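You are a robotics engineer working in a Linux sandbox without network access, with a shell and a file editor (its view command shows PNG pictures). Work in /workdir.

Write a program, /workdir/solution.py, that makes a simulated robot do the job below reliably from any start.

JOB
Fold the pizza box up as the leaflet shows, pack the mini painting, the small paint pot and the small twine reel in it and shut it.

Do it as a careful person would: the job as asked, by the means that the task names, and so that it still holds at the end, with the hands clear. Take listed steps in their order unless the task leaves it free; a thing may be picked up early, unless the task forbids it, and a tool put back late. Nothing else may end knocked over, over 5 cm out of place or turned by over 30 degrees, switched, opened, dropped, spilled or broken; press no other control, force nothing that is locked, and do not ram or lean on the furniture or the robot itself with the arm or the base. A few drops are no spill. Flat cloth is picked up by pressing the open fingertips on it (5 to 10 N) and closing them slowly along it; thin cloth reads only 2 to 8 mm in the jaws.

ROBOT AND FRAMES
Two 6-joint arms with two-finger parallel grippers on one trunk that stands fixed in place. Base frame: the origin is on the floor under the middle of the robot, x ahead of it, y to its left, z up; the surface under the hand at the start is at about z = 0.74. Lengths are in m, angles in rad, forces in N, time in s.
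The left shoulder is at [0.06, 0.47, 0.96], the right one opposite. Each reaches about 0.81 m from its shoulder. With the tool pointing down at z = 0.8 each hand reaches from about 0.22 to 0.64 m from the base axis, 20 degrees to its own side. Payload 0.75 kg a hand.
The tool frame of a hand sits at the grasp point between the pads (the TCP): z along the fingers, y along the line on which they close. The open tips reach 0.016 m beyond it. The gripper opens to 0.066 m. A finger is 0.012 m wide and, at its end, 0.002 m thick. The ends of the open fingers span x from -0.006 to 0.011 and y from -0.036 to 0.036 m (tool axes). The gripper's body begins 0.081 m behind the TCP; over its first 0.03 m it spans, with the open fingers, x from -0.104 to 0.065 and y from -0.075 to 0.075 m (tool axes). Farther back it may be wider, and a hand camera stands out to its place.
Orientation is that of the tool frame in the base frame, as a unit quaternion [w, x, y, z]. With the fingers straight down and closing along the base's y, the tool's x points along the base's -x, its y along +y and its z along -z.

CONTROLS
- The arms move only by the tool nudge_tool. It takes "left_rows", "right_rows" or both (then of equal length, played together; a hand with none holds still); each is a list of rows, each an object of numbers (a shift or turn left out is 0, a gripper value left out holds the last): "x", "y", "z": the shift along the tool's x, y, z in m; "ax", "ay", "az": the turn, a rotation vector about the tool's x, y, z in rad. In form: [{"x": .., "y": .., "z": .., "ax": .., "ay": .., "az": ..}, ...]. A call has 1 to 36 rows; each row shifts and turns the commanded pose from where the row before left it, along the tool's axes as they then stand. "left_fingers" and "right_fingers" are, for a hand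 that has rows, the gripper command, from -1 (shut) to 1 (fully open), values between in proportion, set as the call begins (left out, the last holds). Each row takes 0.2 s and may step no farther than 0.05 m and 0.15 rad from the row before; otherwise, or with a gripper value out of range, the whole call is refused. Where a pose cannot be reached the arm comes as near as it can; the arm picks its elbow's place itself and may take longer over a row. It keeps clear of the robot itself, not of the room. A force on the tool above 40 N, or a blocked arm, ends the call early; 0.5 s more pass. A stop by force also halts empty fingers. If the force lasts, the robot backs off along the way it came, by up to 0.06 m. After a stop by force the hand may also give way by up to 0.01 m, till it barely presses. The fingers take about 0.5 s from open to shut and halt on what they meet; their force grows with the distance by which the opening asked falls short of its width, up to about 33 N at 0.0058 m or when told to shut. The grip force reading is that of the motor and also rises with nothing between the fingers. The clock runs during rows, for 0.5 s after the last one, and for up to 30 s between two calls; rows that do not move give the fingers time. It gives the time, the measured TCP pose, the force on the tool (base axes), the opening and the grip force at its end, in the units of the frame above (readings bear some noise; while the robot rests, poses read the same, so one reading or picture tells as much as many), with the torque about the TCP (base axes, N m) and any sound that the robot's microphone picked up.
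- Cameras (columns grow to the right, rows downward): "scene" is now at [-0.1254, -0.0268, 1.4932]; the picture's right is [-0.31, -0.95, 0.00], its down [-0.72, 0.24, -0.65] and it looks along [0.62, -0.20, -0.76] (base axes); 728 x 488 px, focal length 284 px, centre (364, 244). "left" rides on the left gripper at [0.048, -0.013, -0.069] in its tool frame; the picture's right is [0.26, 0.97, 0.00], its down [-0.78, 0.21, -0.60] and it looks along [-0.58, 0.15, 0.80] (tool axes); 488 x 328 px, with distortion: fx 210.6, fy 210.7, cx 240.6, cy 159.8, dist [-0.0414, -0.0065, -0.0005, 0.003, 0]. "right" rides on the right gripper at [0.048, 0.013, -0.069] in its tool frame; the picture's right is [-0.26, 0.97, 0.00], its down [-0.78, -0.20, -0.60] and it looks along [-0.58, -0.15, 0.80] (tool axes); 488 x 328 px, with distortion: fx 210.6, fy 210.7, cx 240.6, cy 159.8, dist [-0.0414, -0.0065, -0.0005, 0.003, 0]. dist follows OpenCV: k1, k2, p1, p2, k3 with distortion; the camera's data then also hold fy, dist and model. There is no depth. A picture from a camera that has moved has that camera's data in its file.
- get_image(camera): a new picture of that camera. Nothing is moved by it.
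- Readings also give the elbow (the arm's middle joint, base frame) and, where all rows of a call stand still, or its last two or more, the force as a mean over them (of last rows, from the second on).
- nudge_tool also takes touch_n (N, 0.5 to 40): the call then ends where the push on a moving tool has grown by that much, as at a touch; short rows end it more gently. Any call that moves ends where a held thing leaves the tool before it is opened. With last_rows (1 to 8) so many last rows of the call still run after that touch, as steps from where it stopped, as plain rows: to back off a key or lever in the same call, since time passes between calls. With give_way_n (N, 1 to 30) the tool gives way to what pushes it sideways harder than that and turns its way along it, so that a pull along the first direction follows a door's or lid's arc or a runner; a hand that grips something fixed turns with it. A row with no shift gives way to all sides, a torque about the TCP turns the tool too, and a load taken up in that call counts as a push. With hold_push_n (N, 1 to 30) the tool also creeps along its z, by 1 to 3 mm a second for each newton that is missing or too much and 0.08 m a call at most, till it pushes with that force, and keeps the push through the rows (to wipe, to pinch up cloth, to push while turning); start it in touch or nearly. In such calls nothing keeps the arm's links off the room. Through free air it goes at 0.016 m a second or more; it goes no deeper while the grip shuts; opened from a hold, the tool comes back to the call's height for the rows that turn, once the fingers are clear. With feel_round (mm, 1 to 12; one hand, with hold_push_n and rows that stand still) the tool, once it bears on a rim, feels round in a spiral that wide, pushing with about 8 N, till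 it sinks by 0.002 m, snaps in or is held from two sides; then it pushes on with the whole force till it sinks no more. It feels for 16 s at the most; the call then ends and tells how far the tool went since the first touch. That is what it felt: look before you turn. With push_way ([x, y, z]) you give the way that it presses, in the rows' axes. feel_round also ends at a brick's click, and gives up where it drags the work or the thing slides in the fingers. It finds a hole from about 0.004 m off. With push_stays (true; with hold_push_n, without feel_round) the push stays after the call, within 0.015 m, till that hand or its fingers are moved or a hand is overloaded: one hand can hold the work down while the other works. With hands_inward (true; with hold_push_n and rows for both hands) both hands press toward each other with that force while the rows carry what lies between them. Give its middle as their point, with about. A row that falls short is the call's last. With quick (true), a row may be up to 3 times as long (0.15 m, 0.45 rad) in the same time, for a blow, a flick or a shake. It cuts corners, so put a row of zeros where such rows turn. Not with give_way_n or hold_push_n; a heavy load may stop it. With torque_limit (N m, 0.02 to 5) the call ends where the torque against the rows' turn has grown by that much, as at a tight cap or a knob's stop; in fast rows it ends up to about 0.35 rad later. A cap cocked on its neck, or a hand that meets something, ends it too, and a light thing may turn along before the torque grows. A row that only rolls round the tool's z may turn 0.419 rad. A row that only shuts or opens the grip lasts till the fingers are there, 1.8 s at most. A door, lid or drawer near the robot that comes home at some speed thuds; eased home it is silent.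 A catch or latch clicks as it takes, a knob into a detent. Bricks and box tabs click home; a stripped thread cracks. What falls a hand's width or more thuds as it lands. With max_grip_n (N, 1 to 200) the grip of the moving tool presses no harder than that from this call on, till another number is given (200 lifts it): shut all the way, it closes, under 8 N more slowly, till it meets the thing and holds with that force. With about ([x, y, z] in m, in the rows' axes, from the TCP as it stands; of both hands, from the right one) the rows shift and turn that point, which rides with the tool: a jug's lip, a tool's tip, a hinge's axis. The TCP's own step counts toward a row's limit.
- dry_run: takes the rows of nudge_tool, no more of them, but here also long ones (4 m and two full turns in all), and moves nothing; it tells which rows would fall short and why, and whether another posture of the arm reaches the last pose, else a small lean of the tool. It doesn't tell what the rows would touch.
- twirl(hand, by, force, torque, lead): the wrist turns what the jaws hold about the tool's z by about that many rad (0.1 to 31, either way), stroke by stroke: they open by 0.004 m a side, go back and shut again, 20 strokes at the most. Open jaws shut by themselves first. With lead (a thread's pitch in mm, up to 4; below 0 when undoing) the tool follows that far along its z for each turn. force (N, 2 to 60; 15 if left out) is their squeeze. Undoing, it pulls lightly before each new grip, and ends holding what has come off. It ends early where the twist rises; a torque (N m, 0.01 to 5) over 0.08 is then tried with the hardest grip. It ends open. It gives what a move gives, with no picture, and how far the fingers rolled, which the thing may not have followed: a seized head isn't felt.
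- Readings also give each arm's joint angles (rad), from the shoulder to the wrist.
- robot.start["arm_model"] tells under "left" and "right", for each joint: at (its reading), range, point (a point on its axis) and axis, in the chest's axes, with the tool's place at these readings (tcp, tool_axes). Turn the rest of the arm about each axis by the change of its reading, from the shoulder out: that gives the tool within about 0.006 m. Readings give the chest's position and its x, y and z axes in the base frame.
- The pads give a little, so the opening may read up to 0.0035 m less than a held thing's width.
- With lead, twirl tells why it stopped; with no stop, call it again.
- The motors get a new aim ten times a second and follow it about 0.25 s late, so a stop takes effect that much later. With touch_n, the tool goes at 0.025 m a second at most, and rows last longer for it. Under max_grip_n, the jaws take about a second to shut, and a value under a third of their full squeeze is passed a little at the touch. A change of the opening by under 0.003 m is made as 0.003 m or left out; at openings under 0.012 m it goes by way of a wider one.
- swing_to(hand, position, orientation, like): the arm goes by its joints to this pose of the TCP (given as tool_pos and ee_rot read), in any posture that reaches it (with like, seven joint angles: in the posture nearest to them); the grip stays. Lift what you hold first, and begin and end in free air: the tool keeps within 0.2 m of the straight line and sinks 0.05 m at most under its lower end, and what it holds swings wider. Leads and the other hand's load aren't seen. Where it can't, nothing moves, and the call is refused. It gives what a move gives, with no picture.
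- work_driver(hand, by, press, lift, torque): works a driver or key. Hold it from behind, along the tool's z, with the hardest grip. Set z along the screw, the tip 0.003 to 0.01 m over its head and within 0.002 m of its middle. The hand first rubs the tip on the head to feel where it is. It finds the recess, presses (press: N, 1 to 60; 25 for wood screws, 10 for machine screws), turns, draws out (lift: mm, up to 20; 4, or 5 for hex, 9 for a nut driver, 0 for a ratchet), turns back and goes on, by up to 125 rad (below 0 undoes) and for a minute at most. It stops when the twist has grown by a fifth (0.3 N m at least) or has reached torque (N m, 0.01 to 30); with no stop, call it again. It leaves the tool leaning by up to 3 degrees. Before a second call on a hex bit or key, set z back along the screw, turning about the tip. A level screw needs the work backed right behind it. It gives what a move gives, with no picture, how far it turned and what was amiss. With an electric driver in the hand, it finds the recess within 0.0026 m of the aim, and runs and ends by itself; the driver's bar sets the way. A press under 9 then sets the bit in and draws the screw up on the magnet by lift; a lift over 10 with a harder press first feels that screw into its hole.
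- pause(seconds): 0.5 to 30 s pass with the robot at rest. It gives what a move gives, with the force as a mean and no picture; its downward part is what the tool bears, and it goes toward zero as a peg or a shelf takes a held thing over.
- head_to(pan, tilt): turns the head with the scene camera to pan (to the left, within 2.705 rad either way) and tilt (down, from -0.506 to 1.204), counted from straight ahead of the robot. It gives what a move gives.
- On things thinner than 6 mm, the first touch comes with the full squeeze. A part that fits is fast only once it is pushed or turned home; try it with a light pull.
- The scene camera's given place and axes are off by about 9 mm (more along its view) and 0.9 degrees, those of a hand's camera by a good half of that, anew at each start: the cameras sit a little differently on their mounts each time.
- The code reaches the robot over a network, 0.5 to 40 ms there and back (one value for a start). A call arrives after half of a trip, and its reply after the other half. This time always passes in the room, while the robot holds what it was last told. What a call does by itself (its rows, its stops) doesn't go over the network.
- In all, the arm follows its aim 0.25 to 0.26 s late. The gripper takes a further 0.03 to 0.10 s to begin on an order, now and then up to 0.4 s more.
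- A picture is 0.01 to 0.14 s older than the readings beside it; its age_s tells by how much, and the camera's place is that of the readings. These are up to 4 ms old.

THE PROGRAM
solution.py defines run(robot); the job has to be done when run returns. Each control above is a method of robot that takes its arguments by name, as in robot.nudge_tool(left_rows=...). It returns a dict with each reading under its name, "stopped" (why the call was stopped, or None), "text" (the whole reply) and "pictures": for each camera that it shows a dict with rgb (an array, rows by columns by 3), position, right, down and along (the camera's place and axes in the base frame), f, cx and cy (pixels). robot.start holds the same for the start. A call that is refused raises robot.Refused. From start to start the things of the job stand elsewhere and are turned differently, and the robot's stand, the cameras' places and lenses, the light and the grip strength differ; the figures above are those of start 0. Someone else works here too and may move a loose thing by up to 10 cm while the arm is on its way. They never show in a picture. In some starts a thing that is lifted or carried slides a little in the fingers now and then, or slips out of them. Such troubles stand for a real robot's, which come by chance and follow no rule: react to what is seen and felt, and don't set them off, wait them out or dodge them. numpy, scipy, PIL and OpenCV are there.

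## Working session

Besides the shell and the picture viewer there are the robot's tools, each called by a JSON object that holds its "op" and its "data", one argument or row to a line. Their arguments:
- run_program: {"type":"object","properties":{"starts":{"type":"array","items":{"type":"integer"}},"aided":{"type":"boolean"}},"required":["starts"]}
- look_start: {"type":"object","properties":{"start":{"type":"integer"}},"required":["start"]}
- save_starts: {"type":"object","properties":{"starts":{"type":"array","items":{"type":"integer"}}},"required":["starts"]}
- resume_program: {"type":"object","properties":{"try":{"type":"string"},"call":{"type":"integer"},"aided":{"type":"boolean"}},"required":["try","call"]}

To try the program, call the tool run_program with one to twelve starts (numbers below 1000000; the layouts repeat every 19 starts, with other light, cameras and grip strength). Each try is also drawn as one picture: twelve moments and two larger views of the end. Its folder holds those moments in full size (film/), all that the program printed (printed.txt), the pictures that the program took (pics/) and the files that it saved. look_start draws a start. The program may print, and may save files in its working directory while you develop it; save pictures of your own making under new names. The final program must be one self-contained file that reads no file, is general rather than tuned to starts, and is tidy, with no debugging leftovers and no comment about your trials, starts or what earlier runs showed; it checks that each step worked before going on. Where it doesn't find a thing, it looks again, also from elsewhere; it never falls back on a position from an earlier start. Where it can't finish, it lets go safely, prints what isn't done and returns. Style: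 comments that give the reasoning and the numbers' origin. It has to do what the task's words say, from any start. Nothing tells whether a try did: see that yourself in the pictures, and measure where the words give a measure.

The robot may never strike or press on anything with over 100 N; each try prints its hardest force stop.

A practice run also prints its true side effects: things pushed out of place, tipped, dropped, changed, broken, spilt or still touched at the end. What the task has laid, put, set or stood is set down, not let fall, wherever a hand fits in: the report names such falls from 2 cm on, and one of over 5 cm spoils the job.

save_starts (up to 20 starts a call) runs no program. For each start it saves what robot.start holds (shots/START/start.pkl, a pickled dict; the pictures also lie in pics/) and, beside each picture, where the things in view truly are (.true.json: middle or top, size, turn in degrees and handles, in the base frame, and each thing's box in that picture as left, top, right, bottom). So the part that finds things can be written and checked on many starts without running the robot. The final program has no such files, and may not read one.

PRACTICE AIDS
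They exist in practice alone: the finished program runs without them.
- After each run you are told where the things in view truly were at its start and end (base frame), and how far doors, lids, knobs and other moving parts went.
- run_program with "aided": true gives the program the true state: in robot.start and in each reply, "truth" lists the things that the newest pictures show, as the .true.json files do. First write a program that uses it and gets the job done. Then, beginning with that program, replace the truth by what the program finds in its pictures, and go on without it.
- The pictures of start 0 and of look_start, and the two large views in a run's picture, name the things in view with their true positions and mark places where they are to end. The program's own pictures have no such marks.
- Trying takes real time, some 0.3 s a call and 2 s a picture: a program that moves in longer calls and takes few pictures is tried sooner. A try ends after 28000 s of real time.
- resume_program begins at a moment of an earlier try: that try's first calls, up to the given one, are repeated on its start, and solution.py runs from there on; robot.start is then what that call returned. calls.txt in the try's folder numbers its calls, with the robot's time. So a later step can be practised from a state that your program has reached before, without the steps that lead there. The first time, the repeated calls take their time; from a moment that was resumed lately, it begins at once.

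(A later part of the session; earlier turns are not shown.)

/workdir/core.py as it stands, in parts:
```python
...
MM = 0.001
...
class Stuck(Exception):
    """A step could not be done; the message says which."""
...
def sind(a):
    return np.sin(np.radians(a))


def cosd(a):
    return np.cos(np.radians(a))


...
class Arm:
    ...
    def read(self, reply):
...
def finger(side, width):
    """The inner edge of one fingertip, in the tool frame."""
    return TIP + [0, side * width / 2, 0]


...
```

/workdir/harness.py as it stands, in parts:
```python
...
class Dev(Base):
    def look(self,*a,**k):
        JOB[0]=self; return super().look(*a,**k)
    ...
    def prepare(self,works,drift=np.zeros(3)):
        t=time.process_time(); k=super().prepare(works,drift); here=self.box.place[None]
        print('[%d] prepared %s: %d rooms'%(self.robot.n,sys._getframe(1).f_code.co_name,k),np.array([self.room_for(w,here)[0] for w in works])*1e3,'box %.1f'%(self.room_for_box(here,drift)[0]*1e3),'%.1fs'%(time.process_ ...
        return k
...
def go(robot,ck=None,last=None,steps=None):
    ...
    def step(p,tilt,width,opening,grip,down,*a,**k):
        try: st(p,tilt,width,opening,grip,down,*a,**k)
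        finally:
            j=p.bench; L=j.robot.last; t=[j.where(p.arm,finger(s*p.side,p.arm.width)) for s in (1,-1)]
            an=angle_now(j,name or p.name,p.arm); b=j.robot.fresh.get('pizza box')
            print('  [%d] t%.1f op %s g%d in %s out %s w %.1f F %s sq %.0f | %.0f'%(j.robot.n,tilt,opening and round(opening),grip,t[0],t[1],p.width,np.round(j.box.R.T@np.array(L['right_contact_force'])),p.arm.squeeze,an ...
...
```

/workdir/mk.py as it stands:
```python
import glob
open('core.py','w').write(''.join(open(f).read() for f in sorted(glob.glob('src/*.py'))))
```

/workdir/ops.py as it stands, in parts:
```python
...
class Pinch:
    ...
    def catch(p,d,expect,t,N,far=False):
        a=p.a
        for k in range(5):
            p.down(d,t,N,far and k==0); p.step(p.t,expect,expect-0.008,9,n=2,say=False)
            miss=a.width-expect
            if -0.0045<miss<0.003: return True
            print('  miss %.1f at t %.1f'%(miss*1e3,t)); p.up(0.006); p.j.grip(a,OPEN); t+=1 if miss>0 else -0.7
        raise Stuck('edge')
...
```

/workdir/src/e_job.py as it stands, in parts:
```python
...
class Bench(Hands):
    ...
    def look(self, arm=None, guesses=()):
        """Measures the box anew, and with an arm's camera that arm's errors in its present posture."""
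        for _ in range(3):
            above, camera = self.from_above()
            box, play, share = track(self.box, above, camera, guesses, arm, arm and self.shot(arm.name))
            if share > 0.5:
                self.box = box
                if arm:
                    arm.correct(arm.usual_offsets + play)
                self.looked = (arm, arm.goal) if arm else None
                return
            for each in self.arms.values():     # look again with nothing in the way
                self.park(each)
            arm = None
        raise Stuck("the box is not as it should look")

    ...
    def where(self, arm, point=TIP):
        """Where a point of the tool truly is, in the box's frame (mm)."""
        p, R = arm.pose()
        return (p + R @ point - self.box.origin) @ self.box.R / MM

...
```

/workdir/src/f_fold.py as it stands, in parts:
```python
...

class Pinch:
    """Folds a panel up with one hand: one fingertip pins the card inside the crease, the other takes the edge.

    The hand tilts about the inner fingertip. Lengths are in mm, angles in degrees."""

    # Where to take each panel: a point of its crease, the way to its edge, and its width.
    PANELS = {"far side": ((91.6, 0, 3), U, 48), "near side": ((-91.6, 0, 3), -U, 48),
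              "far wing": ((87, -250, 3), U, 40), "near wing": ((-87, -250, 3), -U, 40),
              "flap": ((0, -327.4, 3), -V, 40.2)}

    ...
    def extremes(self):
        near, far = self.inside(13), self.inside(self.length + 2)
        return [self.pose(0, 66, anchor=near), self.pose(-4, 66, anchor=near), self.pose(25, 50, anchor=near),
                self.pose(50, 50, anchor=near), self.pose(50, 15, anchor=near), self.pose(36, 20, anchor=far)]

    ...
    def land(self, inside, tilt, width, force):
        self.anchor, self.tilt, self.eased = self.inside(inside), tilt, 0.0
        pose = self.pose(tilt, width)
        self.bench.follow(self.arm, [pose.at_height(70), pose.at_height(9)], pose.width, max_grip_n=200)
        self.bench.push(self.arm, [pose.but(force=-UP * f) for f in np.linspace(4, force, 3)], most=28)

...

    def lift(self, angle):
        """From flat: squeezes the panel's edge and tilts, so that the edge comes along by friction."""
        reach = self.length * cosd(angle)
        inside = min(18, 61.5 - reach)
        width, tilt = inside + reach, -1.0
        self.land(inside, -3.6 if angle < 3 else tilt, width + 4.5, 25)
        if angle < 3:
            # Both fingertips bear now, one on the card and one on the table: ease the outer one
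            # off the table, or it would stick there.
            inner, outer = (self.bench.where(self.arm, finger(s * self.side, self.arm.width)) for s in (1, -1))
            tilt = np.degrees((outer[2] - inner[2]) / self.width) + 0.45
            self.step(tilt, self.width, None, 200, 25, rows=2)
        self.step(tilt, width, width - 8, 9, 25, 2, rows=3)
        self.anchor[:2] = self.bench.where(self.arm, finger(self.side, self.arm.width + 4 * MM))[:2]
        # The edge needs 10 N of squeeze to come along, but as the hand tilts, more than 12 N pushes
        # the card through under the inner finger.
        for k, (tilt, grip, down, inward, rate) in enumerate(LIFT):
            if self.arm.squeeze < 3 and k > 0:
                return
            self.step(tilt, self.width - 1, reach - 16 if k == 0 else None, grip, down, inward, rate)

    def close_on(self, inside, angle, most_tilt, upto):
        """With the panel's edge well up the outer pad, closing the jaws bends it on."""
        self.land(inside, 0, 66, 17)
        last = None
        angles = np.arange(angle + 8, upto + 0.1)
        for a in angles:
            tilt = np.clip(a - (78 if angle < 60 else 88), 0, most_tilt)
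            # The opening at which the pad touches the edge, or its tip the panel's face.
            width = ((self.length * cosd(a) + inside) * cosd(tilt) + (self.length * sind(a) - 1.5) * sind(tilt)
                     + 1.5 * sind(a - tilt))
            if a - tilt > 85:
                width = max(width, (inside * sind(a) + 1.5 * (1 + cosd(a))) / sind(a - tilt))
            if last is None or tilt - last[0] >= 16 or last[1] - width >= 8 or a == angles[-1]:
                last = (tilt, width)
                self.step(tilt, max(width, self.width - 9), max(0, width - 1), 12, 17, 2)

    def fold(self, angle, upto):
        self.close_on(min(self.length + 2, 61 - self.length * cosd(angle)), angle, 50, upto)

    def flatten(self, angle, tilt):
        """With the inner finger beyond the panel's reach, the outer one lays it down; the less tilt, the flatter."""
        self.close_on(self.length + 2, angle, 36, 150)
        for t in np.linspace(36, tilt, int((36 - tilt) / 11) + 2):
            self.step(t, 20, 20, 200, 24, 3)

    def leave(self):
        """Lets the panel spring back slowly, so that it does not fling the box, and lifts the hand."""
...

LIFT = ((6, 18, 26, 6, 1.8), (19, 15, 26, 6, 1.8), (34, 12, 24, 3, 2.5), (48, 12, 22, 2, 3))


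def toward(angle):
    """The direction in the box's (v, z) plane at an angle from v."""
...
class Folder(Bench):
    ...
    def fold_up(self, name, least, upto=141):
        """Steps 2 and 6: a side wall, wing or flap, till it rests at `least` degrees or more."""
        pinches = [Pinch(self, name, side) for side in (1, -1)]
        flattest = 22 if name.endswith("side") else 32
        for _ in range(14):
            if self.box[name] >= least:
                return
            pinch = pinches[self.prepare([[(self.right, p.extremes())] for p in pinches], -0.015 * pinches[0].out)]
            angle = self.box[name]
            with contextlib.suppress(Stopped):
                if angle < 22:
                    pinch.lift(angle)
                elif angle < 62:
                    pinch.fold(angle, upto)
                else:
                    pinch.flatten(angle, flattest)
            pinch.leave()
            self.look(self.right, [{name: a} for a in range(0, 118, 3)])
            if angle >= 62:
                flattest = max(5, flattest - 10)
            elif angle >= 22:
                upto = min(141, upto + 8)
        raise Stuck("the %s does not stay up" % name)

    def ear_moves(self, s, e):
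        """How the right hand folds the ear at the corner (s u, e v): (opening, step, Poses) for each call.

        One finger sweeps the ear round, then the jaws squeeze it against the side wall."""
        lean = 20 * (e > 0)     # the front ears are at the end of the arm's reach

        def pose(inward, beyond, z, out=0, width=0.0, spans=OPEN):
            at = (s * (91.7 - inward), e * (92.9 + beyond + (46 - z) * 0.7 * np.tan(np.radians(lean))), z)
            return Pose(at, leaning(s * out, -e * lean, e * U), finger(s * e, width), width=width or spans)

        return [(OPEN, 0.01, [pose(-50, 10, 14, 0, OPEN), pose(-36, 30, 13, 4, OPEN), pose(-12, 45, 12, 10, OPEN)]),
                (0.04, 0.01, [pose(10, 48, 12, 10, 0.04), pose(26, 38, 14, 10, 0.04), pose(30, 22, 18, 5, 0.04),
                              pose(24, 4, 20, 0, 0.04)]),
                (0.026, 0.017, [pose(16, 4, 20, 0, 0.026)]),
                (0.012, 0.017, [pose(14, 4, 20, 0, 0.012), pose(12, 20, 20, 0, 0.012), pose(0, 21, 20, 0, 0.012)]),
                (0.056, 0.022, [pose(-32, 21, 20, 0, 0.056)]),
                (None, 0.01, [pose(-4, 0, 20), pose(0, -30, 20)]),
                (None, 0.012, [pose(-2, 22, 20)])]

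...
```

```bash
cd /workdir && ls runs | tail -30; ls runs/075_start3 | head -30; grep -h RES runs/075_start*/log.txt; ls old tmp | head -80
```

```text
061_start12
062_start12
063_start12
064_start12
065_start12
066_start12
067_start0
067_start1
067_start2
067_start3
067_start4
067_start5
067_start6
067_start7
067_start8
067_start9
068_start0
068_start12
068_start5
068_start9
069_start12
070_start12
071_start12
072_start12
073_start12
074_start12
075_start10
075_start13
075_start3
075_start4
calls.txt
ck_cal.pkl
film
film.png
log.txt
look_0040.pkl
look_0046.pkl
look_0049.pkl
look_0055.pkl
look_0058.pkl
look_0064.pkl
look_0067.pkl
look_0081.pkl
look_0084.pkl
look_0097.pkl
look_0100.pkl
look_0106.pkl
look_0110.pkl
look_0116.pkl
look_0120.pkl
look_0133.pkl
look_0136.pkl
look_0142.pkl
look_0145.pkl
look_0158.pkl
look_0161.pkl
look_0175.pkl
pics
printed.txt
sheet.png
RES (18, 14, 4, 1.0) far wing 1 d [19.6 19.4 16. ] sq 12 5 rest 14.3
RES (9, 18, 6, 1.0) flap 1 d [5.2 1.7 0.4] sq 8 4 rest 8.7
RES (18, 18, 6, 1.0) far side 1 d [16.4 12.8  8.1] sq 9 0 rest 3.3
RES (9, 14, 4, 1.0) near side 1 d [5.1 1.3 0.2] sq 6 2 rest 7.6
RES (18, 14, 4, 1.0) near wing -1 d [13.3 13.1 10.3] sq 12 7 rest 11.5
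RES (18, 14, 4, 1.0) far wing 1 d [16.8 16.8 11. ] sq 13 0 rest 2.3
RES (9, 18, 6, 1.0) flap 1 d [ 6.7  6.4 -0.8] sq 17 0 rest 0.5
RES (18, 18, 6, 1.0) flap 1 d [19.  15.2 10.5] sq 8 0 rest 10.7
RES (9, 14, 4, 1.0) far side -1 d [7.1 6.7 4.7] sq 13 9 rest 8.9
RES (18, 14, 4, 1.0) near side -1 d [13.9 10.1  8.1] sq 9 1 rest 9.6
RES (9, 18, 6, 1.0) near wing -1 d [ 4.9  0.8 -0.2] sq 7 4 rest 7.3
RES (9, 18, 6, 1.0) far wing -1 d [6.8 6.4 5. ] sq 14 11 rest 8.8
RES (18, 18, 6, 1.0) flap 1 d [14.2 13.4 10.6] sq 13 6 rest 12.7
RES (9, 14, 4, 1.0) far side 1 d [7.4 7.1 5.3] sq 13 9 rest 9.4
RES (18, 14, 4, 1.0) near side 1 d [10.7  7.1  5.3] sq 7 2 rest 8.8
RES (9, 18, 6, 1.0) near wing 1 d [6.1 4.3 2.1] sq 10 6 rest 7.7
RES (9, 14, 4, 1.0) far wing -1 d [9.4 9.4 7.1] sq 13 9 rest 9.7
RES (18, 14, 4, 1.0) flap 1 d [17.6 17.6 14.1] sq 12 4 rest 13.7
RES (9, 18, 6, 1.0) far side 1 d [10.1  7.5  5.2] sq 10 2 rest 8.3
RES (18, 18, 6, 1.0) near side -1 d [10.5  5.2  1.8] sq 2 0 rest 1.3
RES (9, 14, 4, 1.0) near side 1 d [ 3.3 -1.6 -5.4] sq 3 0 rest 0.2
RES (18, 14, 4, 1.0) near side 1 d [11.7  9.   7.1] sq 7 1 rest 9.1
RES (9, 18, 6, 1.0) near wing 1 d [ 1.8 -4.3 -6.2] sq 0 0 rest 0.0
RES (18, 18, 6, 1.0) near wing 1 d [10.5  4.8  2.6] sq 1 0 rest 0.2
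RES (9, 14, 4, 1.0) near wing 1 d [ 1.4 -5.  -6.9] sq 0 0 rest 0.0
old:
core.py
harness.py
ops.py
src1

tmp:
005_start12.pkl
a.png
all.png
b.png
fit.pkl
m.png
mosaic.png
t.py
```

```bash
cd /workdir && python3 - <<'E'
import re
s=open('src/f_fold.py').read()
a=s.index('    def lift(self, angle):'); b=s.index('    def close_on(')
s=s[:a]+'''    def catch(self, angle, inside, down):
        """Lands astride the panel and closes lightly on its edge."""
        reach = self.length * cosd(angle)
        inside = min(inside, 63 - reach)
        width, tilt = inside + reach, -1.0
        self.land(inside, -3.6 if angle < FLAT else tilt, min(66, width + 4.5), down)
        if angle < FLAT:
            # Both fingertips bear now, one on the card and one on the table: ease the outer one
            # off the table, or it would stick there.
            inner, outer = (self.bench.where(self.arm, finger(s * self.side, self.arm.width)) for s in (1, -1))
            tilt = np.degrees((outer[2] - inner[2]) / self.width) + 0.45
            self.step(tilt, self.width, None, 200, down, rows=2)
        self.step(tilt, width, width - 8, 9, down, 2, rows=3)
        self.anchor[:2] = self.bench.where(self.arm, finger(self.side, self.arm.width + 4 * MM))[:2]

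    def loosen(self, angle, inside, grip):
        """From flat the edge comes along only by friction on the pad's very tip: squeeze, and tilt slowly."""
        self.catch(angle, inside, 26)
        self.step(self.tilt, self.width - 1, self.width - 6, grip, 26, 4, rows=2)
        self.step(24, self.width - 1, None, grip, 26, 4, rate=1.0)

    def lift(self, angle):
        """With the edge some way up the pad a light squeeze will do; more would push the card through."""
        self.catch(angle, 18, 24)
        inside = np.clip(self.width - self.length * cosd(angle), 0, 20)
        for tilt in (16, 32, 48):
            drop = min(inside * sind(tilt) + self.length * sind(angle), self.length)
            width = inside * cosd(tilt) + np.sqrt(self.length ** 2 - drop ** 2) - 2
            self.step(tilt, width, width - 8, 9, 24, 3, rate=2.5)

'''+s[b:]
s=s.replace('''LIFT = ((6, 18, 26, 6, 1.8), (19, 15, 26, 6, 1.8), (34, 12, 24, 3, 2.5), (48, 12, 22, 2, 3))


''','')
s=s.replace('''class Pinch:
''','''FLAT = 4        # degrees below which a panel's edge is as good as on the table


class Pinch:
''')
a=s.index('        pinches = [Pinch(self, name, side) for side in (1, -1)]'); b=s.index('    def ear_moves')
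s=s[:a]+'''        pinches = [Pinch(self, name, side) for side in (1, -1)]
        flattest = 22 if name.endswith("side") else 32
        holds = itertools.cycle(((18, 14), (18, 12), (11, 14), (18, 16)))
        for _ in range(18):
            if self.box[name] >= least:
                return
            pinch = pinches[self.prepare([[(self.right, p.extremes())] for p in pinches], -0.015 * pinches[0].out)]
            angle = self.box[name]
            with contextlib.suppress(Stopped):
                if angle < FLAT:
                    pinch.loosen(angle, *next(holds))
                elif angle < 21:
                    pinch.lift(angle)
                elif angle < 62:
                    pinch.fold(angle, upto)
                else:
                    pinch.flatten(angle, flattest)
            pinch.leave()
            ears = [name.split()[0] + end + " ear" for end in (" front", " back") if name.endswith("side")]
            # A side wall that is laid right down presses its ears against the bottom and bends them outward.
            self.look(self.right, [{name: a, **dict.fromkeys(ears, b)} for a in range(0, 118, 3)
                                   for b in ((0, -10, -20) if a > 65 and ears else (0,))])
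            if angle >= 62:
                flattest = max(5, flattest - 10)
            elif angle >= 21:
                upto = min(141, upto + 8)
        raise Stuck("the %s does not stay up" % name)

'''+s[b:]
open('src/f_fold.py','w').write(s)
s=open('src/e_job.py').read()
s=s.replace('if share > 0.5:','if share > 0.6:')
open('src/e_job.py','w').write(s)
E
python3 mk.py
cat > solution.py <<'E'
import sys; sys.path.insert(0,'/workdir')
from harness import *
def run(robot): go(robot,last='click')
E
```

```text
(no output)
```

{"op": "run_program", "data": {
  "starts": [0,3,12,13],
  "aided": true
}}

```text
start 0: the program ran to its end; ended at 805 s after 551 calls; force stops 6, the hardest at 40 N; side effects: kit box is still touched; kit box inner is still touched; picture: runs/076_start0/film.png
truly, at the start (base frame, m): pizza box middle [0.372, -0.217, 0.741], turned -175.0 degrees; mini painting middle [0.451, 0.087, 0.752], turned -99.0 degrees; pizza box inside top [0.373, -0.219, 0.743], turned -175.0 degrees; small paint pot middle [0.362, 0.102, 0.754], turned -99.0 degrees; small twine reel middle [0.285, 0.115, 0.754], turned -99.0 degrees; kit tray middle [0.372, 0.1, 0.745], turned -99.0 degrees; pizza box inner wall middle [0.356, -0.043, 0.741], turned to 0.0 degrees (shut 90.0, open 0.0); pizza box wall top middle [0.359, -0.07, 0.741], turned to -0.0 degrees (shut 90.0, open 0.0); pizza box front wall middle [0.361, -0.097, 0.741], turned to -0.0 degrees (shut 90.0, open 0.0); pizza box right front ear middle [0.246, -0.106, 0.741], turned to -0.0 degrees (shut 90.0, open 0.0); pizza box left front ear middle [0.476, -0.085, 0.741], turned to -0.0 degrees (shut 90.0, open 0.0); pizza box right side middle [0.257, -0.228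, 0.741], turned to 0.0 degrees (shut 90.0, open 0.0); pizza box right back ear middle [0.269, -0.348, 0.741], turned to 0.0 degrees (shut 90.0, open 0.0); pizza box back wall middle [0.384, -0.338, 0.741], turned to -0.0 degrees (shut 90.0, open 0.0); pizza box left side middle [0.488, -0.207, 0.741], turned to 0.0 degrees (shut 90.0, open 0.0); pizza box left back ear middle [0.499, -0.326, 0.741], turned to 0.0 degrees (shut 90.0, open 0.0)
truly, at the end (base frame, m): pizza box middle [0.277, 0.44, 0.972], turned -178.0 degrees; mini painting middle [0.451, 0.087, 0.752], turned -99.0 degrees; pizza box inside top [0.277, 0.438, 0.972], turned -178.0 degrees; small paint pot middle [0.362, 0.102, 0.754], turned -99.0 degrees; small twine reel middle [0.285, 0.115, 0.754], turned -99.0 degrees; pizza box front wall middle [0.262, 0.503, 1.049], turned to 86.8 degrees (shut 90.0, open 0.0); pizza box inner wall middle [0.264, 0.485, 1.045], turned to 90.6 degrees (shut 90.0, open 0.0); pizza box wall top middle [0.26, 0.487, 1.068], turned to 59.9 degrees (shut 90.0, open 0.0); pizza box left side middle [0.365, 0.429, 1.005], turned to 89.9 degrees (shut 90.0, open 0.0); pizza box right side middle [0.184, 0.422, 0.977], turned to 90.0 degrees (shut 90.0, open 0.0); pizza box left back ear middle [0.35, 0.354, 0.945], turned to 89.7 degrees (shut 90.0, open 0.0); pizza box right back ear middle [0.222, 0.35, 0.926], turned to 91.4 degrees (shut 90.0, open 0.0); pizza box back wall middle [0.292, 0.344, 0.9], turned to 0.4 degrees (shut 90.0, open 0.0); pizza box lid middle [0.306, 0.252, 0.832], turned to 0.5 degrees (shut 90.0, open 0.0); pizza box left lid wing middle [0.411, 0.254, 0.846], turned to 0.1 degrees (shut 90.0, open 0.0); pizza box right lid wing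 middle [0.202, 0.245, 0.814], turned to 0.3 degrees (shut 90.0, open 0.0)
truly, parts that move: pizza box inner wall turns from 90 (shut) to 0 (open) degrees: 0 at the start, -0.1 to 115.2 on the way, 90.6 at the end; pizza box wall top turns from 90 (shut) to 0 (open) degrees: -0 at the start, -0.2 to 97.9 on the way, 59.9 at the end; pizza box front wall turns from 90 (shut) to 0 (open) degrees: -0 at the start, -2.1 to 91.1 on the way, 86.8 at the end; pizza box right front ear turns from 90 (shut) to 0 (open) degrees: -0 at the start, -56.9 to 163.5 on the way, 89.4 at the end; pizza box left front ear turns from 90 (shut) to 0 (open) degrees: -0 at the start, -29.9 to 168.1 on the way, 89.4 at the end; pizza box right side turns from 90 (shut) to 0 (open) degrees: 0 at the start, 0 to 155 on the way, 90 at the end; pizza box right back ear turns from 90 (shut) to 0 (open) degrees: 0 at the start, -56.8 to 172 on the way, 91.4 at the end; pizza box back wall turns from 90 (shut) to 0 (open) degrees: -0 at the start, -0.4 to 9.3 on the way, 0.4 at the end
FAILED in roll Stuck('the box is not as it should look') 
[551] end fS=90 nS=90 fFE=89 nFE=89 fBE=90 nBE=91 F=87 T=60 I=91 [277. 440.   2.]

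start 3: the program ran to its end; ended at 806 s after 550 calls; force stops 4, the hardest at 45 N; side effects: none; picture: runs/076_start3/film.png
truly, at the start (base frame, m): pizza box middle [0.418, -0.153, 0.741], turned -171.0 degrees; mini painting middle [0.332, 0.159, 0.752], turned 97.0 degrees; pizza box inside top [0.418, -0.154, 0.743], turned -171.0 degrees; small paint pot middle [0.421, 0.169, 0.754], turned 97.0 degrees; small twine reel middle [0.499, 0.178, 0.754], turned 97.0 degrees; pizza box right front ear middle [0.285, -0.05, 0.741], turned to -0.0 degrees (shut 90.0, open 0.0); pizza box right side middle [0.304, -0.171, 0.741], turned to 0.0 degrees (shut 90.0, open 0.0); pizza box front wall middle [0.399, -0.033, 0.741], turned to -0.0 degrees (shut 90.0, open 0.0); pizza box wall top middle [0.395, -0.006, 0.741], turned to -0.0 degrees (shut 90.0, open 0.0); pizza box inner wall middle [0.391, 0.02, 0.741], turned to 0.0 degrees (shut 90.0, open 0.0); pizza box left front ear middle [0.513, -0.014, 0.741], turned to -0.0 degrees (shut 90.0, open 0.0); pizza box left side middle [0.532, -0.135, 0.741], turned to 0.0 degrees (shut 90.0, open 0.0); pizza box right back ear middle [0.322, -0.289, 0.741], turned to 0.0 degrees (shut 90.0, open 0.0); pizza box back wall middle [0.437, -0.272, 0.741], turned to -0.0 degrees (shut 90.0, open 0.0); pizza box left back ear middle [0.551, -0.254, 0.741], turned to 0.0 degrees (shut 90.0, open 0.0); kit tray middle [0.411, 0.168, 0.745], turned 97.0 degrees
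truly, at the end (base frame, m): pizza box middle [0.481, -0.122, 0.742], turned 177.0 degrees; mini painting middle [0.332, 0.159, 0.752], turned 97.0 degrees; pizza box inside top [0.481, -0.124, 0.743], turned 177.0 degrees; small paint pot middle [0.421, 0.169, 0.754], turned 97.0 degrees; small twine reel middle [0.499, 0.178, 0.754], turned 97.0 degrees; pizza box right front ear middle [0.393, 0.004, 0.766], turned to 3.4 degrees (shut 90.0, open 0.0); pizza box inner wall middle [0.49, 0.052, 0.741], turned to 0.2 degrees (shut 90.0, open 0.0); pizza box wall top middle [0.488, 0.026, 0.742], turned to -0.0 degrees (shut 90.0, open 0.0); pizza box front wall middle [0.487, -0.002, 0.742], turned to -0.3 degrees (shut 90.0, open 0.0); pizza box left front ear middle [0.55, -0.031, 0.768], turned to 87.9 degrees (shut 90.0, open 0.0); pizza box right side middle [0.385, -0.118, 0.765], turned to 78.9 degrees (shut 90.0, open 0.0); kit tray middle [0.411, 0.168, 0.745], turned 97.0 degrees; pizza box right back ear middle [0.407, -0.211, 0.77], turned to 92.2 degrees (shut 90.0, open 0.0); pizza box left side middle [0.574, -0.127, 0.766], turned to 86.0 degrees (shut 90.0, open 0.0); pizza box back wall middle [0.475, -0.243, 0.742], turned to 0.0 degrees (shut 90.0, open 0.0); pizza box left back ear middle [0.543, -0.219, 0.767], turned to 90.1 degrees (shut 90.0, open 0.0)
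truly, parts that move: pizza box right front ear turns from 90 (shut) to 0 (open) degrees: -0 at the start, -24.4 to 13.2 on the way, 3.4 at the end; pizza box right side turns from 90 (shut) to 0 (open) degrees: 0 at the start, 0 to 145.5 on the way, 78.9 at the end; pizza box front wall turns from 90 (shut) to 0 (open) degrees: -0 at the start, -2 to 0.5 on the way, -0.3 at the end; pizza box wall top turns from 90 (shut) to 0 (open) degrees: -0 at the start, -0.1 to 0.6 on the way, -0 at the end; pizza box inner wall turns from 90 (shut) to 0 (open) degrees: 0 at the start, 0 to 1 on the way, 0.2 at the end; pizza box left front ear turns from 90 (shut) to 0 (open) degrees: -0 at the start, -29.9 to 167.9 on the way, 87.9 at the end; pizza box left side turns from 90 (shut) to 0 (open) degrees: 0 at the start, 0 to 149 on the way, 86 at the end; pizza box right back ear turns from 90 (shut) to 0 (open) degrees: 0 at the start, -24.4 to 172 on the way, 92.2 at the end
FAILED in e4 Stuck('the near front ear does not stay in') 
[550] end fS=86 nS=79 fFE=88 nFE=3 fBE=90 nBE=92 [ 481. -122.   -3.]

start 12: the program ran to its end; ended at 1052 s after 717 calls; force stops 7, the hardest at 45 N; side effects: kit box front is still touched; kit box roll is still touched; kit box inner is still touched; kit box right dust is still touched; picture: runs/076_start12/film.png
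truly, at the start (base frame, m): pizza box middle [0.368, -0.109, 0.741], turned 165.0 degrees; mini painting middle [0.455, 0.193, 0.752], turned -92.0 degrees; pizza box inside top [0.367, -0.11, 0.743], turned 165.0 degrees; small paint pot middle [0.365, 0.197, 0.754], turned -92.0 degrees; small twine reel middle [0.288, 0.199, 0.754], turned -92.0 degrees; pizza box right side middle [0.256, -0.079, 0.741], turned to 0.0 degrees (shut 90.0, open 0.0); pizza box right front ear middle [0.287, 0.039, 0.741], turned to -0.0 degrees (shut 90.0, open 0.0); pizza box front wall middle [0.399, 0.008, 0.741], turned to -0.0 degrees (shut 90.0, open 0.0); pizza box right back ear middle [0.226, -0.196, 0.741], turned to 0.0 degrees (shut 90.0, open 0.0); pizza box wall top middle [0.406, 0.034, 0.741], turned to -0.0 degrees (shut 90.0, open 0.0); pizza box inner wall middle [0.412, 0.06, 0.741], turned to 0.0 degrees (shut 90.0, open 0.0); pizza box back wall middle [0.337, -0.226, 0.741], turned to -0.0 degrees (shut 90.0, open 0.0); pizza box left side middle [0.48, -0.138, 0.741], turned to 0.0 degrees (shut 90.0, open 0.0); pizza box left front ear middle [0.511, -0.02, 0.741], turned to -0.0 degrees (shut 90.0, open 0.0); pizza box left back ear middle [0.449, -0.255, 0.741], turned to 0.0 degrees (shut 90.0, open 0.0); kit tray middle [0.375, 0.196, 0.745], turned -92.0 degrees
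truly, at the end (base frame, m): pizza box middle [0.29, 0.422, 0.935], turned -179.0 degrees; mini painting middle [0.455, 0.193, 0.752], turned -92.0 degrees; pizza box inside top [0.29, 0.42, 0.935], turned -179.0 degrees; small paint pot middle [0.365, 0.197, 0.754], turned -92.0 degrees; small twine reel middle [0.288, 0.199, 0.754], turned -92.0 degrees; pizza box inner wall middle [0.282, 0.498, 1.047], turned to 79.8 degrees (shut 90.0, open 0.0); pizza box wall top middle [0.282, 0.521, 1.037], turned to 17.0 degrees (shut 90.0, open 0.0); pizza box front wall middle [0.284, 0.511, 1.012], turned to 32.7 degrees (shut 90.0, open 0.0); pizza box left front ear middle [0.348, 0.487, 1.013], turned to 88.4 degrees (shut 90.0, open 0.0); pizza box right front ear middle [0.221, 0.484, 1.005], turned to 88.4 degrees (shut 90.0, open 0.0); pizza box left side middle [0.382, 0.411, 0.96], turned to 86.9 degrees (shut 90.0, open 0.0); pizza box right side middle [0.197, 0.407, 0.949], turned to 86.9 degrees (shut 90.0, open 0.0); pizza box left back ear middle [0.36, 0.333, 0.907], turned to 90.9 degrees (shut 90.0, open 0.0); pizza box right back ear middle [0.229, 0.33, 0.899], turned to 91.4 degrees (shut 90.0, open 0.0); pizza box back wall middle [0.297, 0.322, 0.868], turned to 4.2 degrees (shut 90.0, open 0.0); pizza box lid middle [0.303, 0.222, 0.81], turned to 0.7 degrees (shut 90.0, open 0.0)
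truly, parts that move: pizza box right side turns from 90 (shut) to 0 (open) degrees: 0 at the start, 0 to 147.7 on the way, 86.9 at the end; pizza box right front ear turns from 90 (shut) to 0 (open) degrees: -0 at the start, -32.7 to 166.8 on the way, 88.4 at the end; pizza box front wall turns from 90 (shut) to 0 (open) degrees: -0 at the start, -2.1 to 90.6 on the way, 32.7 at the end; pizza box right back ear turns from 90 (shut) to 0 (open) degrees: 0 at the start, -32.6 to 172 on the way, 91.4 at the end; pizza box wall top turns from 90 (shut) to 0 (open) degrees: -0 at the start, -0.2 to 97.5 on the way, 17 at the end; pizza box inner wall turns from 90 (shut) to 0 (open) degrees: 0 at the start, -0.1 to 111.5 on the way, 79.8 at the end; pizza box back wall turns from 90 (shut) to 0 (open) degrees: -0 at the start, -0.4 to 17.5 on the way, 4.2 at the end; pizza box left side turns from 90 (shut) to 0 (open) degrees: 0 at the start, 0 to 149.9 on the way, 86.9 at the end
FAILED in roll Stuck('the box is not as it should look') 
[717] end fS=87 nS=87 fFE=88 nFE=88 fBE=91 nBE=91 F=33 T=17 I=80 B=4 [290. 422.   1.]

start 13: the program ran to its end; ended at 953 s after 652 calls; force stops 4, the hardest at 48 N; side effects: none; picture: runs/076_start13/film.png
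truly, at the start (base frame, m): pizza box middle [0.385, -0.135, 0.741], turned 176.0 degrees; mini painting middle [0.361, 0.185, 0.752], turned 99.0 degrees; pizza box inside top [0.385, -0.137, 0.743], turned 176.0 degrees; small paint pot middle [0.45, 0.2, 0.754], turned 99.0 degrees; small twine reel middle [0.527, 0.213, 0.754], turned 99.0 degrees; pizza box right side middle [0.27, -0.127, 0.741], turned to 0.0 degrees (shut 90.0, open 0.0); pizza box front wall middle [0.393, -0.014, 0.741], turned to -0.0 degrees (shut 90.0, open 0.0); pizza box right front ear middle [0.278, -0.005, 0.741], turned to -0.0 degrees (shut 90.0, open 0.0); pizza box right back ear middle [0.262, -0.247, 0.741], turned to 0.0 degrees (shut 90.0, open 0.0); pizza box back wall middle [0.377, -0.255, 0.741], turned to -0.0 degrees (shut 90.0, open 0.0); kit tray middle [0.44, 0.198, 0.745], turned 99.0 degrees; pizza box wall top middle [0.395, 0.013, 0.741], turned to -0.0 degrees (shut 90.0, open 0.0); pizza box left side middle [0.501, -0.143, 0.741], turned to 0.0 degrees (shut 90.0, open 0.0); pizza box inner wall middle [0.397, 0.04, 0.741], turned to 0.0 degrees (shut 90.0, open 0.0); pizza box left front ear middle [0.509, -0.02, 0.741], turned to -0.0 degrees (shut 90.0, open 0.0); pizza box left back ear middle [0.493, -0.262, 0.741], turned to 0.0 degrees (shut 90.0, open 0.0)
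truly, at the end (base frame, m): pizza box middle [0.385, -0.078, 0.741], turned 177.0 degrees; mini painting middle [0.361, 0.185, 0.752], turned 99.0 degrees; pizza box inside top [0.385, -0.08, 0.743], turned 177.0 degrees; small paint pot middle [0.45, 0.2, 0.754], turned 99.0 degrees; small twine reel middle [0.527, 0.213, 0.754], turned 99.0 degrees; pizza box inner wall middle [0.391, 0.038, 0.805], turned to 44.4 degrees (shut 90.0, open 0.0); pizza box front wall middle [0.39, 0.034, 0.76], turned to 50.4 degrees (shut 90.0, open 0.0); pizza box left front ear middle [0.453, 0.013, 0.767], turned to 87.8 degrees (shut 90.0, open 0.0); pizza box left back ear middle [0.446, -0.174, 0.767], turned to 92.4 degrees (shut 90.0, open 0.0); pizza box right front ear middle [0.327, 0.018, 0.766], turned to 88.9 degrees (shut 90.0, open 0.0); pizza box right back ear middle [0.315, -0.168, 0.766], turned to 91.0 degrees (shut 90.0, open 0.0); pizza box back wall middle [0.379, -0.199, 0.742], turned to 0.1 degrees (shut 90.0, open 0.0); pizza box left side middle [0.478, -0.083, 0.766], turned to 86.3 degrees (shut 90.0, open 0.0); pizza box right side middle [0.293, -0.074, 0.766], turned to 88.2 degrees (shut 90.0, open 0.0); kit tray middle [0.44, 0.198, 0.745], turned 99.0 degrees; pizza box lid middle [0.373, -0.314, 0.742], turned to -0.1 degrees (shut 90.0, open 0.0)
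truly, parts that move: pizza box right side turns from 90 (shut) to 0 (open) degrees: 0 at the start, 0 to 155 on the way, 88.2 at the end; pizza box front wall turns from 90 (shut) to 0 (open) degrees: -0 at the start, -2 to 91.4 on the way, 50.4 at the end; pizza box right front ear turns from 90 (shut) to 0 (open) degrees: -0 at the start, -56.3 to 167.5 on the way, 88.9 at the end; pizza box right back ear turns from 90 (shut) to 0 (open) degrees: 0 at the start, -56.2 to 172 on the way, 91 at the end; pizza box back wall turns from 90 (shut) to 0 (open) degrees: -0 at the start, -0.4 to 14.9 on the way, 0.1 at the end; pizza box wall top turns from 90 (shut) to 0 (open) degrees: -0 at the start, -0.1 to 98.7 on the way, 27.5 at the end; pizza box left side turns from 90 (shut) to 0 (open) degrees: 0 at the start, 0 to 148.6 on the way, 86.3 at the end; pizza box inner wall turns from 90 (shut) to 0 (open) degrees: 0 at the start, -1.6 to 108.2 on the way, 44.4 at the end
FAILED in roll Stuck('the inner wall does not stay rolled over') 
[652] end fS=86 nS=88 fFE=88 nFE=89 fBE=92 nBE=91 F=50 T=28 I=44 [385. -78.  -3.]
```

```bash
cd /workdir; cat runs/076_start0/log.txt | cut -c1-190
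```

```text
CHECKPOINT cal call 36 t=79 real 34 cpu 7
[39] look r  | at [ 374. -219.    5.] err [0. 0. 0.] play 1 share 0.99 0.2s
[40] prepared fold_up: 0 rooms [11.8 11.5] box 26.1 0.3s
[52] look r fS=8 fFE=-0 fBE=-2 | at [ 369. -220.    5.] err [-0.8  0.6 -0. ] play 1 share 0.98 0.9s
[53] prepared fold_up: 0 rooms [12.  11.6] box 28.0 0.0s
[66] look r fS=22 fFE=0 fBE=-0 | at [ 352. -225.    5.] err [-0.2  0.1 -0.7] play 1 share 0.98 0.7s
[67] prepared fold_up: 0 rooms [10.7 10.1] box 40.3 0.0s
[86] look r fS=42 fFE=-0 fBE=-2 | at [ 331. -229.    6.] err [ 0.   0.5 -0.5] play 1 share 0.98 0.8s
[87] prepared fold_up: 0 rooms [9.4 8.8] box 37.1 0.0s
   [97] STOPPED stopped in row 1 (right hand): the held thing left the tool; the commanded pose is now the measured one @ fold:1403 close_on:1400 step:1354
[108] look r fS=76 fFE=-0 fBE=-2 | at [ 328. -228.    6.] err [-0.5  0.5 -0.1] play 1 share 0.98 0.7s
[110] prepared fold_up: 0 rooms [9.3 8.7] box 33.5 0.0s
[131] look r fS=86 fFE=-10 fBE=-11 | at [ 316. -230.    7.] err [-0.6  0.7  0. ] play 1 share 0.93 0.8s
CHECKPOINT fs call 131 t=198 real 95 cpu 11
[131] shift clamp [91.6  0.  28. ] from [ 316. -230.    7.] to [ 400. -232.  -12.]
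[134] look r  | at [ 316. -230.    7.] err [-0.9  0.7 -0. ] play 2 share 0.98 0.3s
[141] look -  | at [ 399. -229.  -11.] err [-1.   0.8 -0.2] play 0 share 0.97 0.2s
[144] look r fS=81(-5) | at [ 399. -229.  -11.] err [-1.   0.8 -0.3] play 1 share 0.98 0.3s
[145] prepared fold_up: 0 rooms [20.4 20.2] box 22.2 2.5s
[157] look r nS=-1 nFE=2 nBE=1 | at [ 402. -231.  -11.] err [-0.4  0.6 -0.8] play 1 share 0.98 0.8s
[158] prepared fold_up: 0 rooms [20.2 20. ] box 21.0 0.0s
[170] look r nS=-0 nFE=1 nBE=0 | at [ 406. -234.  -10.] err [-0.5  0.3 -0.3] play 2 share 0.98 0.9s
[171] prepared fold_up: 0 rooms [20.1 19.6] box 16.7 0.0s
[184] look r nS=1 nFE=1 nBE=1 | at [ 411. -236.  -10.] err [-0.   0.1 -0.9] play 3 share 0.96 0.8s
[185] prepared fold_up: 0 rooms [19.5 19. ] box 12.4 0.0s
[197] look r nS=7(-4) nFE=2 nBE=2 | at [ 413. -236.   -9.] err [-1.4  0.7 -0.4] play 2 share 0.97 0.8s
[198] prepared fold_up: 0 rooms [19.2 18.8] box 12.2 0.0s
[210] look r nS=29(-4) nFE=1 nBE=2 | at [ 423. -242.  -10.] err [-0.4 -0.2 -0.4] play 2 share 0.93 0.8s
[211] prepared fold_up: 0 rooms [18.4 17.9] box 0.8 0.0s
[234] look r nS=77 nFE=-8 nBE=-7 | at [ 426. -241.  -10.] err [-0.6  0.4 -0.9] play 1 share 0.96 0.9s
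[234] shift clamp [91.6  0.  28. ] from [ 426. -241.  -10.] to [ 400. -232.  -12.]
[237] look r  | at [ 426. -241.  -10.] err [-0.7  0.4 -0.9] play 1 share 0.95 0.3s
[244] look -  | at [ 400. -234.  -11.] err [-0.8  0.2 -0.4] play 0 share 0.96 0.2s
[247] look r  | at [ 400. -234.  -11.] err [-0.9  0.3 -0.4] play 2 share 0.93 0.3s
[248] prepared fold_up: 1 rooms [20.  20.3] box 20.5 1.7s
   [256] STOPPED stopped in row 1 (right hand): the force on the tool passed its limit at 40 N (the readings are from after the stop); the commanded pose is now the me @ fold_up:1465 flatten
[266] look r nS=81 nFE=-12 nBE=-12 | at [ 413. -236.  -13.] err [-0.7  0.1 -0.6] play 2 share 0.97 0.8s
[270] look r  | at [ 414. -236.  -13.] err [-0.4 -0.  -0.8] play 2 share 0.97 0.3s
[271] prepared fold_up: 0 rooms [19.5 19. ] box 5.0 0.4s
   [279] STOPPED stopped in row 1 (right hand): the force on the tool passed its limit at 40 N (the readings are from after the stop); the commanded pose is now the me @ fold_up:1465 flatten
[289] look r nS=83 nFE=-16 nBE=-16 | at [ 426. -238.  -13.] err [-0.1 -0.2 -0.2] play 1 share 0.97 0.9s
[289] shift clamp [91.6  0.  28. ] from [ 426. -238.  -13.] to [ 400. -232.  -12.]
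[293] look r  | at [ 426. -238.  -13.] err [-0.2 -0.2 -0.2] play 1 share 0.96 0.3s
[300] look -  | at [ 401. -232.  -12.] err [ 0.6  0.3 -0.1] play 0 share 0.97 0.2s
[303] look r  | at [ 400. -232.  -12.] err [ 0.4  0.3 -0.2] play 2 share 0.95 0.3s
[304] prepared fold_up: 0 rooms [20.3 20.3] box 20.9 1.7s
   [313] STOPPED stopped in row 3 (right hand): the force on the tool passed its limit at 40 N (the readings are from after the stop); the commanded pose is now the me @ fold_up:1465 flatten
[323] look r nS=86 nFE=-30 nBE=-29 | at [ 414. -233.  -13.] err [ 0.1  0.2 -0.3] play 2 share 0.97 0.9s
CHECKPOINT ns call 323 t=451 real 223 cpu 27
[327] look l  | at [ 414. -233.  -13.] err [ 0.2  0.3 -0.2] play 1 share 0.93 0.3s
[332] look r  | at [ 414. -232.  -13.] err [ 0.1  0.4 -0.2] play 1 share 0.92 0.3s
[333] prepared fold_ear: 0 rooms [8.2 5.9] box 18.2 0.7s
[348] look r nBE=93 | at [ 413. -232.  -13.] err [-0.7 -0.  -0.3] play 1 share 0.90 0.7s
CHECKPOINT e1 call 348 t=493 real 243 cpu 28
[351] look l  | at [ 414. -232.  -13.] err [-0.3 -0.2 -0.3] play 1 share 0.93 0.3s
[355] look r  | at [ 414. -232.  -13.] err [-0.3 -0.1 -0.3] play 1 share 0.90 0.3s
[356] prepared fold_ear: 0 rooms [8.2 5.9] box 17.9 0.7s
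[371] look r fS=81 fBE=93 | at [ 413. -231.  -13.] err [ 0.2 -0.  -0.1] play 1 share 0.90 0.7s
CHECKPOINT e2 call 371 t=524 real 260 cpu 30
[371] shift clamp [91.6  0.  28. ] from [ 413. -231.  -13.] to [ 336. -220.  -12.]
[375] look r  | at [ 413. -231.  -13.] err [ 0.3 -0.1 -0.1] play 1 share 0.96 0.3s
[382] look - fS=88 | at [ 338. -219.  -12.] err [ 0.3  0.6 -0. ] play 0 share 0.98 0.2s
[385] look l  | at [ 338. -219.  -12.] err [0.2 0.7 0. ] play 1 share 0.98 0.3s
[389] look r  | at [ 338. -219.  -12.] err [-0.3  0.8 -0. ] play 1 share 0.96 0.3s
[390] prepared fold_ear: 0 rooms [21.8  5.9] box 42.5 2.2s
[405] look r fS=80 fFE=91 | at [ 336. -218.  -12.] err [ 0.4  1.1 -0.2] play 2 share 0.94 0.7s
CHECKPOINT e3 call 405 t=581 real 287 cpu 33
[405] shift clamp [91.6  0.  28. ] from [ 336. -218.  -12.] to [ 416. -208.  -12.]
[409] look r  | at [ 336. -218.  -12.] err [ 0.2  1.1 -0.2] play 3 share 0.97 0.3s
[416] look - fS=86 | at [ 415. -208.  -11.] err [ 0.4  0.  -0.4] play 0 share 0.98 0.2s
[419] look l  | at [ 415. -208.  -11.] err [ 0.3  0.1 -0.3] play 1 share 0.96 0.3s
[423] look r  | at [ 415. -208.  -11.] err [-0.  -0.  -0.3] play 2 share 0.96 0.3s
[424] prepared fold_ear: 0 rooms [12.6  5.9] box 25.6 2.2s
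[439] look r nFE=86 | at [ 418. -208.  -10.] err [-0.4  0.5 -0.6] play 1 share 0.98 0.7s
CHECKPOINT e4 call 439 t=635 real 315 cpu 36
[439] shift clamp [91.6  0.  28. ] from [ 418. -208.  -10.] to [ 336. -220.   -4.]
[443] look r  | at [ 418. -208.  -10.] err [-0.2  0.5 -0.6] play 1 share 0.97 0.3s
[450] look -  | at [ 338. -221.   -4.] err [-0.5  0.2  0.1] play 0 share 0.97 0.2s
[453] look r  | at [ 337. -221.   -4.] err [-0.6  0.3  0.1] play 2 share 0.94 0.3s
[457] look l  | at [ 337. -221.   -4.] err [-0.6  0.3  0.1] play 1 share 0.95 0.3s
[458] prepared raise_front: 0 rooms [13.] box 43.5 2.2s
[471] look l nS=77(-4) nFE=93(+4) F=-2(-3) T=2 I=1 | at [ 339. -222.   -4.] err [ 0.1  0.8 -0.9] play 1 share 0.97 1.1s
[474] look r nFE=93(+4) | at [ 339. -222.   -4.] err [ 0.1  0.9 -1. ] play 2 share 0.93 0.3s
[478] look l nFE=93(+4) | at [ 339. -222.   -4.] err [-0.   0.9 -0.9] play 1 share 0.93 0.3s
[479] prepared raise_front: 0 rooms [12.4] box 45.1 0.7s
[492] look l nFE=93(+5) F=36 T=8 I=7(+3) | at [ 340. -223.   -4.] err [ 0.8  1.8 -0.1] play 1 share 0.95 1.1s
CHECKPOINT rf call 492 t=716 real 358 cpu 42
[492] shift clamp [91.6  0.  28. ] from [ 340. -223.   -4.] to [ 296. -160.    8.]
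[496] look r  | at [ 340. -223.   -4.] err [ 0.4  1.5 -0. ] play 1 share 0.94 0.3s
[503] look - nFE=95(+6) | at [ 301. -168.    8.] err [0.8 1.4 0. ] play 0 share 0.96 0.3s
[503] shift clamp [91.6  0.  28. ] from [ 301. -168.    8.] to [ 296. -160.    8.]
[506] look r nFE=95(+6) | at [ 300. -168.    8.] err [0.  1.4 0.1] play 2 share 0.95 0.3s
[513] look - nFE=94(+5) | at [ 300. -159.    8.] err [-0.2  1.2 -0.8] play 0 share 0.97 0.3s
[516] look r nFE=94(+6) | at [ 300. -159.    8.] err [-0.4  1.3 -0.8] play 1 share 0.94 0.3s
[520] look l nFE=94(+6) | at [ 300. -158.    8.] err [-0.2  1.5 -0.8] play 2 share 0.91 0.3s
[521] prepared roll_front: 0 rooms [-1.7] box 5.9 4.6s
   [536] STOPPED stopped in row 6 (left hand): the force on the tool passed its limit at 40 N (the readings are from after the stop); the commanded pose is now the mea @ roll_front:1586 with
   [537] STOPPED stopped in row 6 (left hand): the force on the tool passed its limit at 40 N (the readings are from after the stop); the commanded pose is now the mea @ roll_front:1586 with
   [538] STOPPED stopped in row 6 (left hand): the force on the tool passed its limit at 40 N (the readings are from after the stop); the commanded pose is now the mea @ roll_front:1586 with
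[541] look l fS=84(-6) nS=81(-9)!! nFE=94(+5) F=91(+4) T=-3(-58)!! I=2(-93)!! | at [ 290. -134.    9.] err [ 4.3  2.7 -0.8] play 0 share 0.68 1.1s
[541] shift clamp [91.6  0.  28. ] from [ 290. -134.    9.] to [ 336. -100.    0.]
   [542] STOPPED stopped (left hand): the held thing left the tool; the commanded pose is now the measured one @ park:1154 travel:1133 swing:452
[547] look r fS=84(-6) nS=81(-9)!! nFE=94(+5) T=-4(-63)!! I=1(-89)!! | at [ 583. -165.   18.] err [ 303.7 -603.5   16.2] play 0 share 0.10 0.3s
[549] look - fS=84(-6) nS=81(-9)!! nFE=94(+5) F=91(+4) T=-3(-63)!! I=2(-89)!! | at [536. -26.  -1.] err [ 257.3 -464.3   -3.5] play 0 share 0.07 0.3s
[550] look - fS=84(-6) nS=81(-9)!! nFE=94(+5) F=91(+4) T=-3(-63)!! I=2(-89)!! | at [536. -26.  -1.] err [ 257.3 -464.3   -3.5] play 0 share 0.07 0.2s
FAILED in roll Stuck('the box is not as it should look') 
[551] end fS=90 nS=90 fFE=89 nFE=89 fBE=90 nBE=91 F=87 T=60 I=91 [277. 440.   2.]
```

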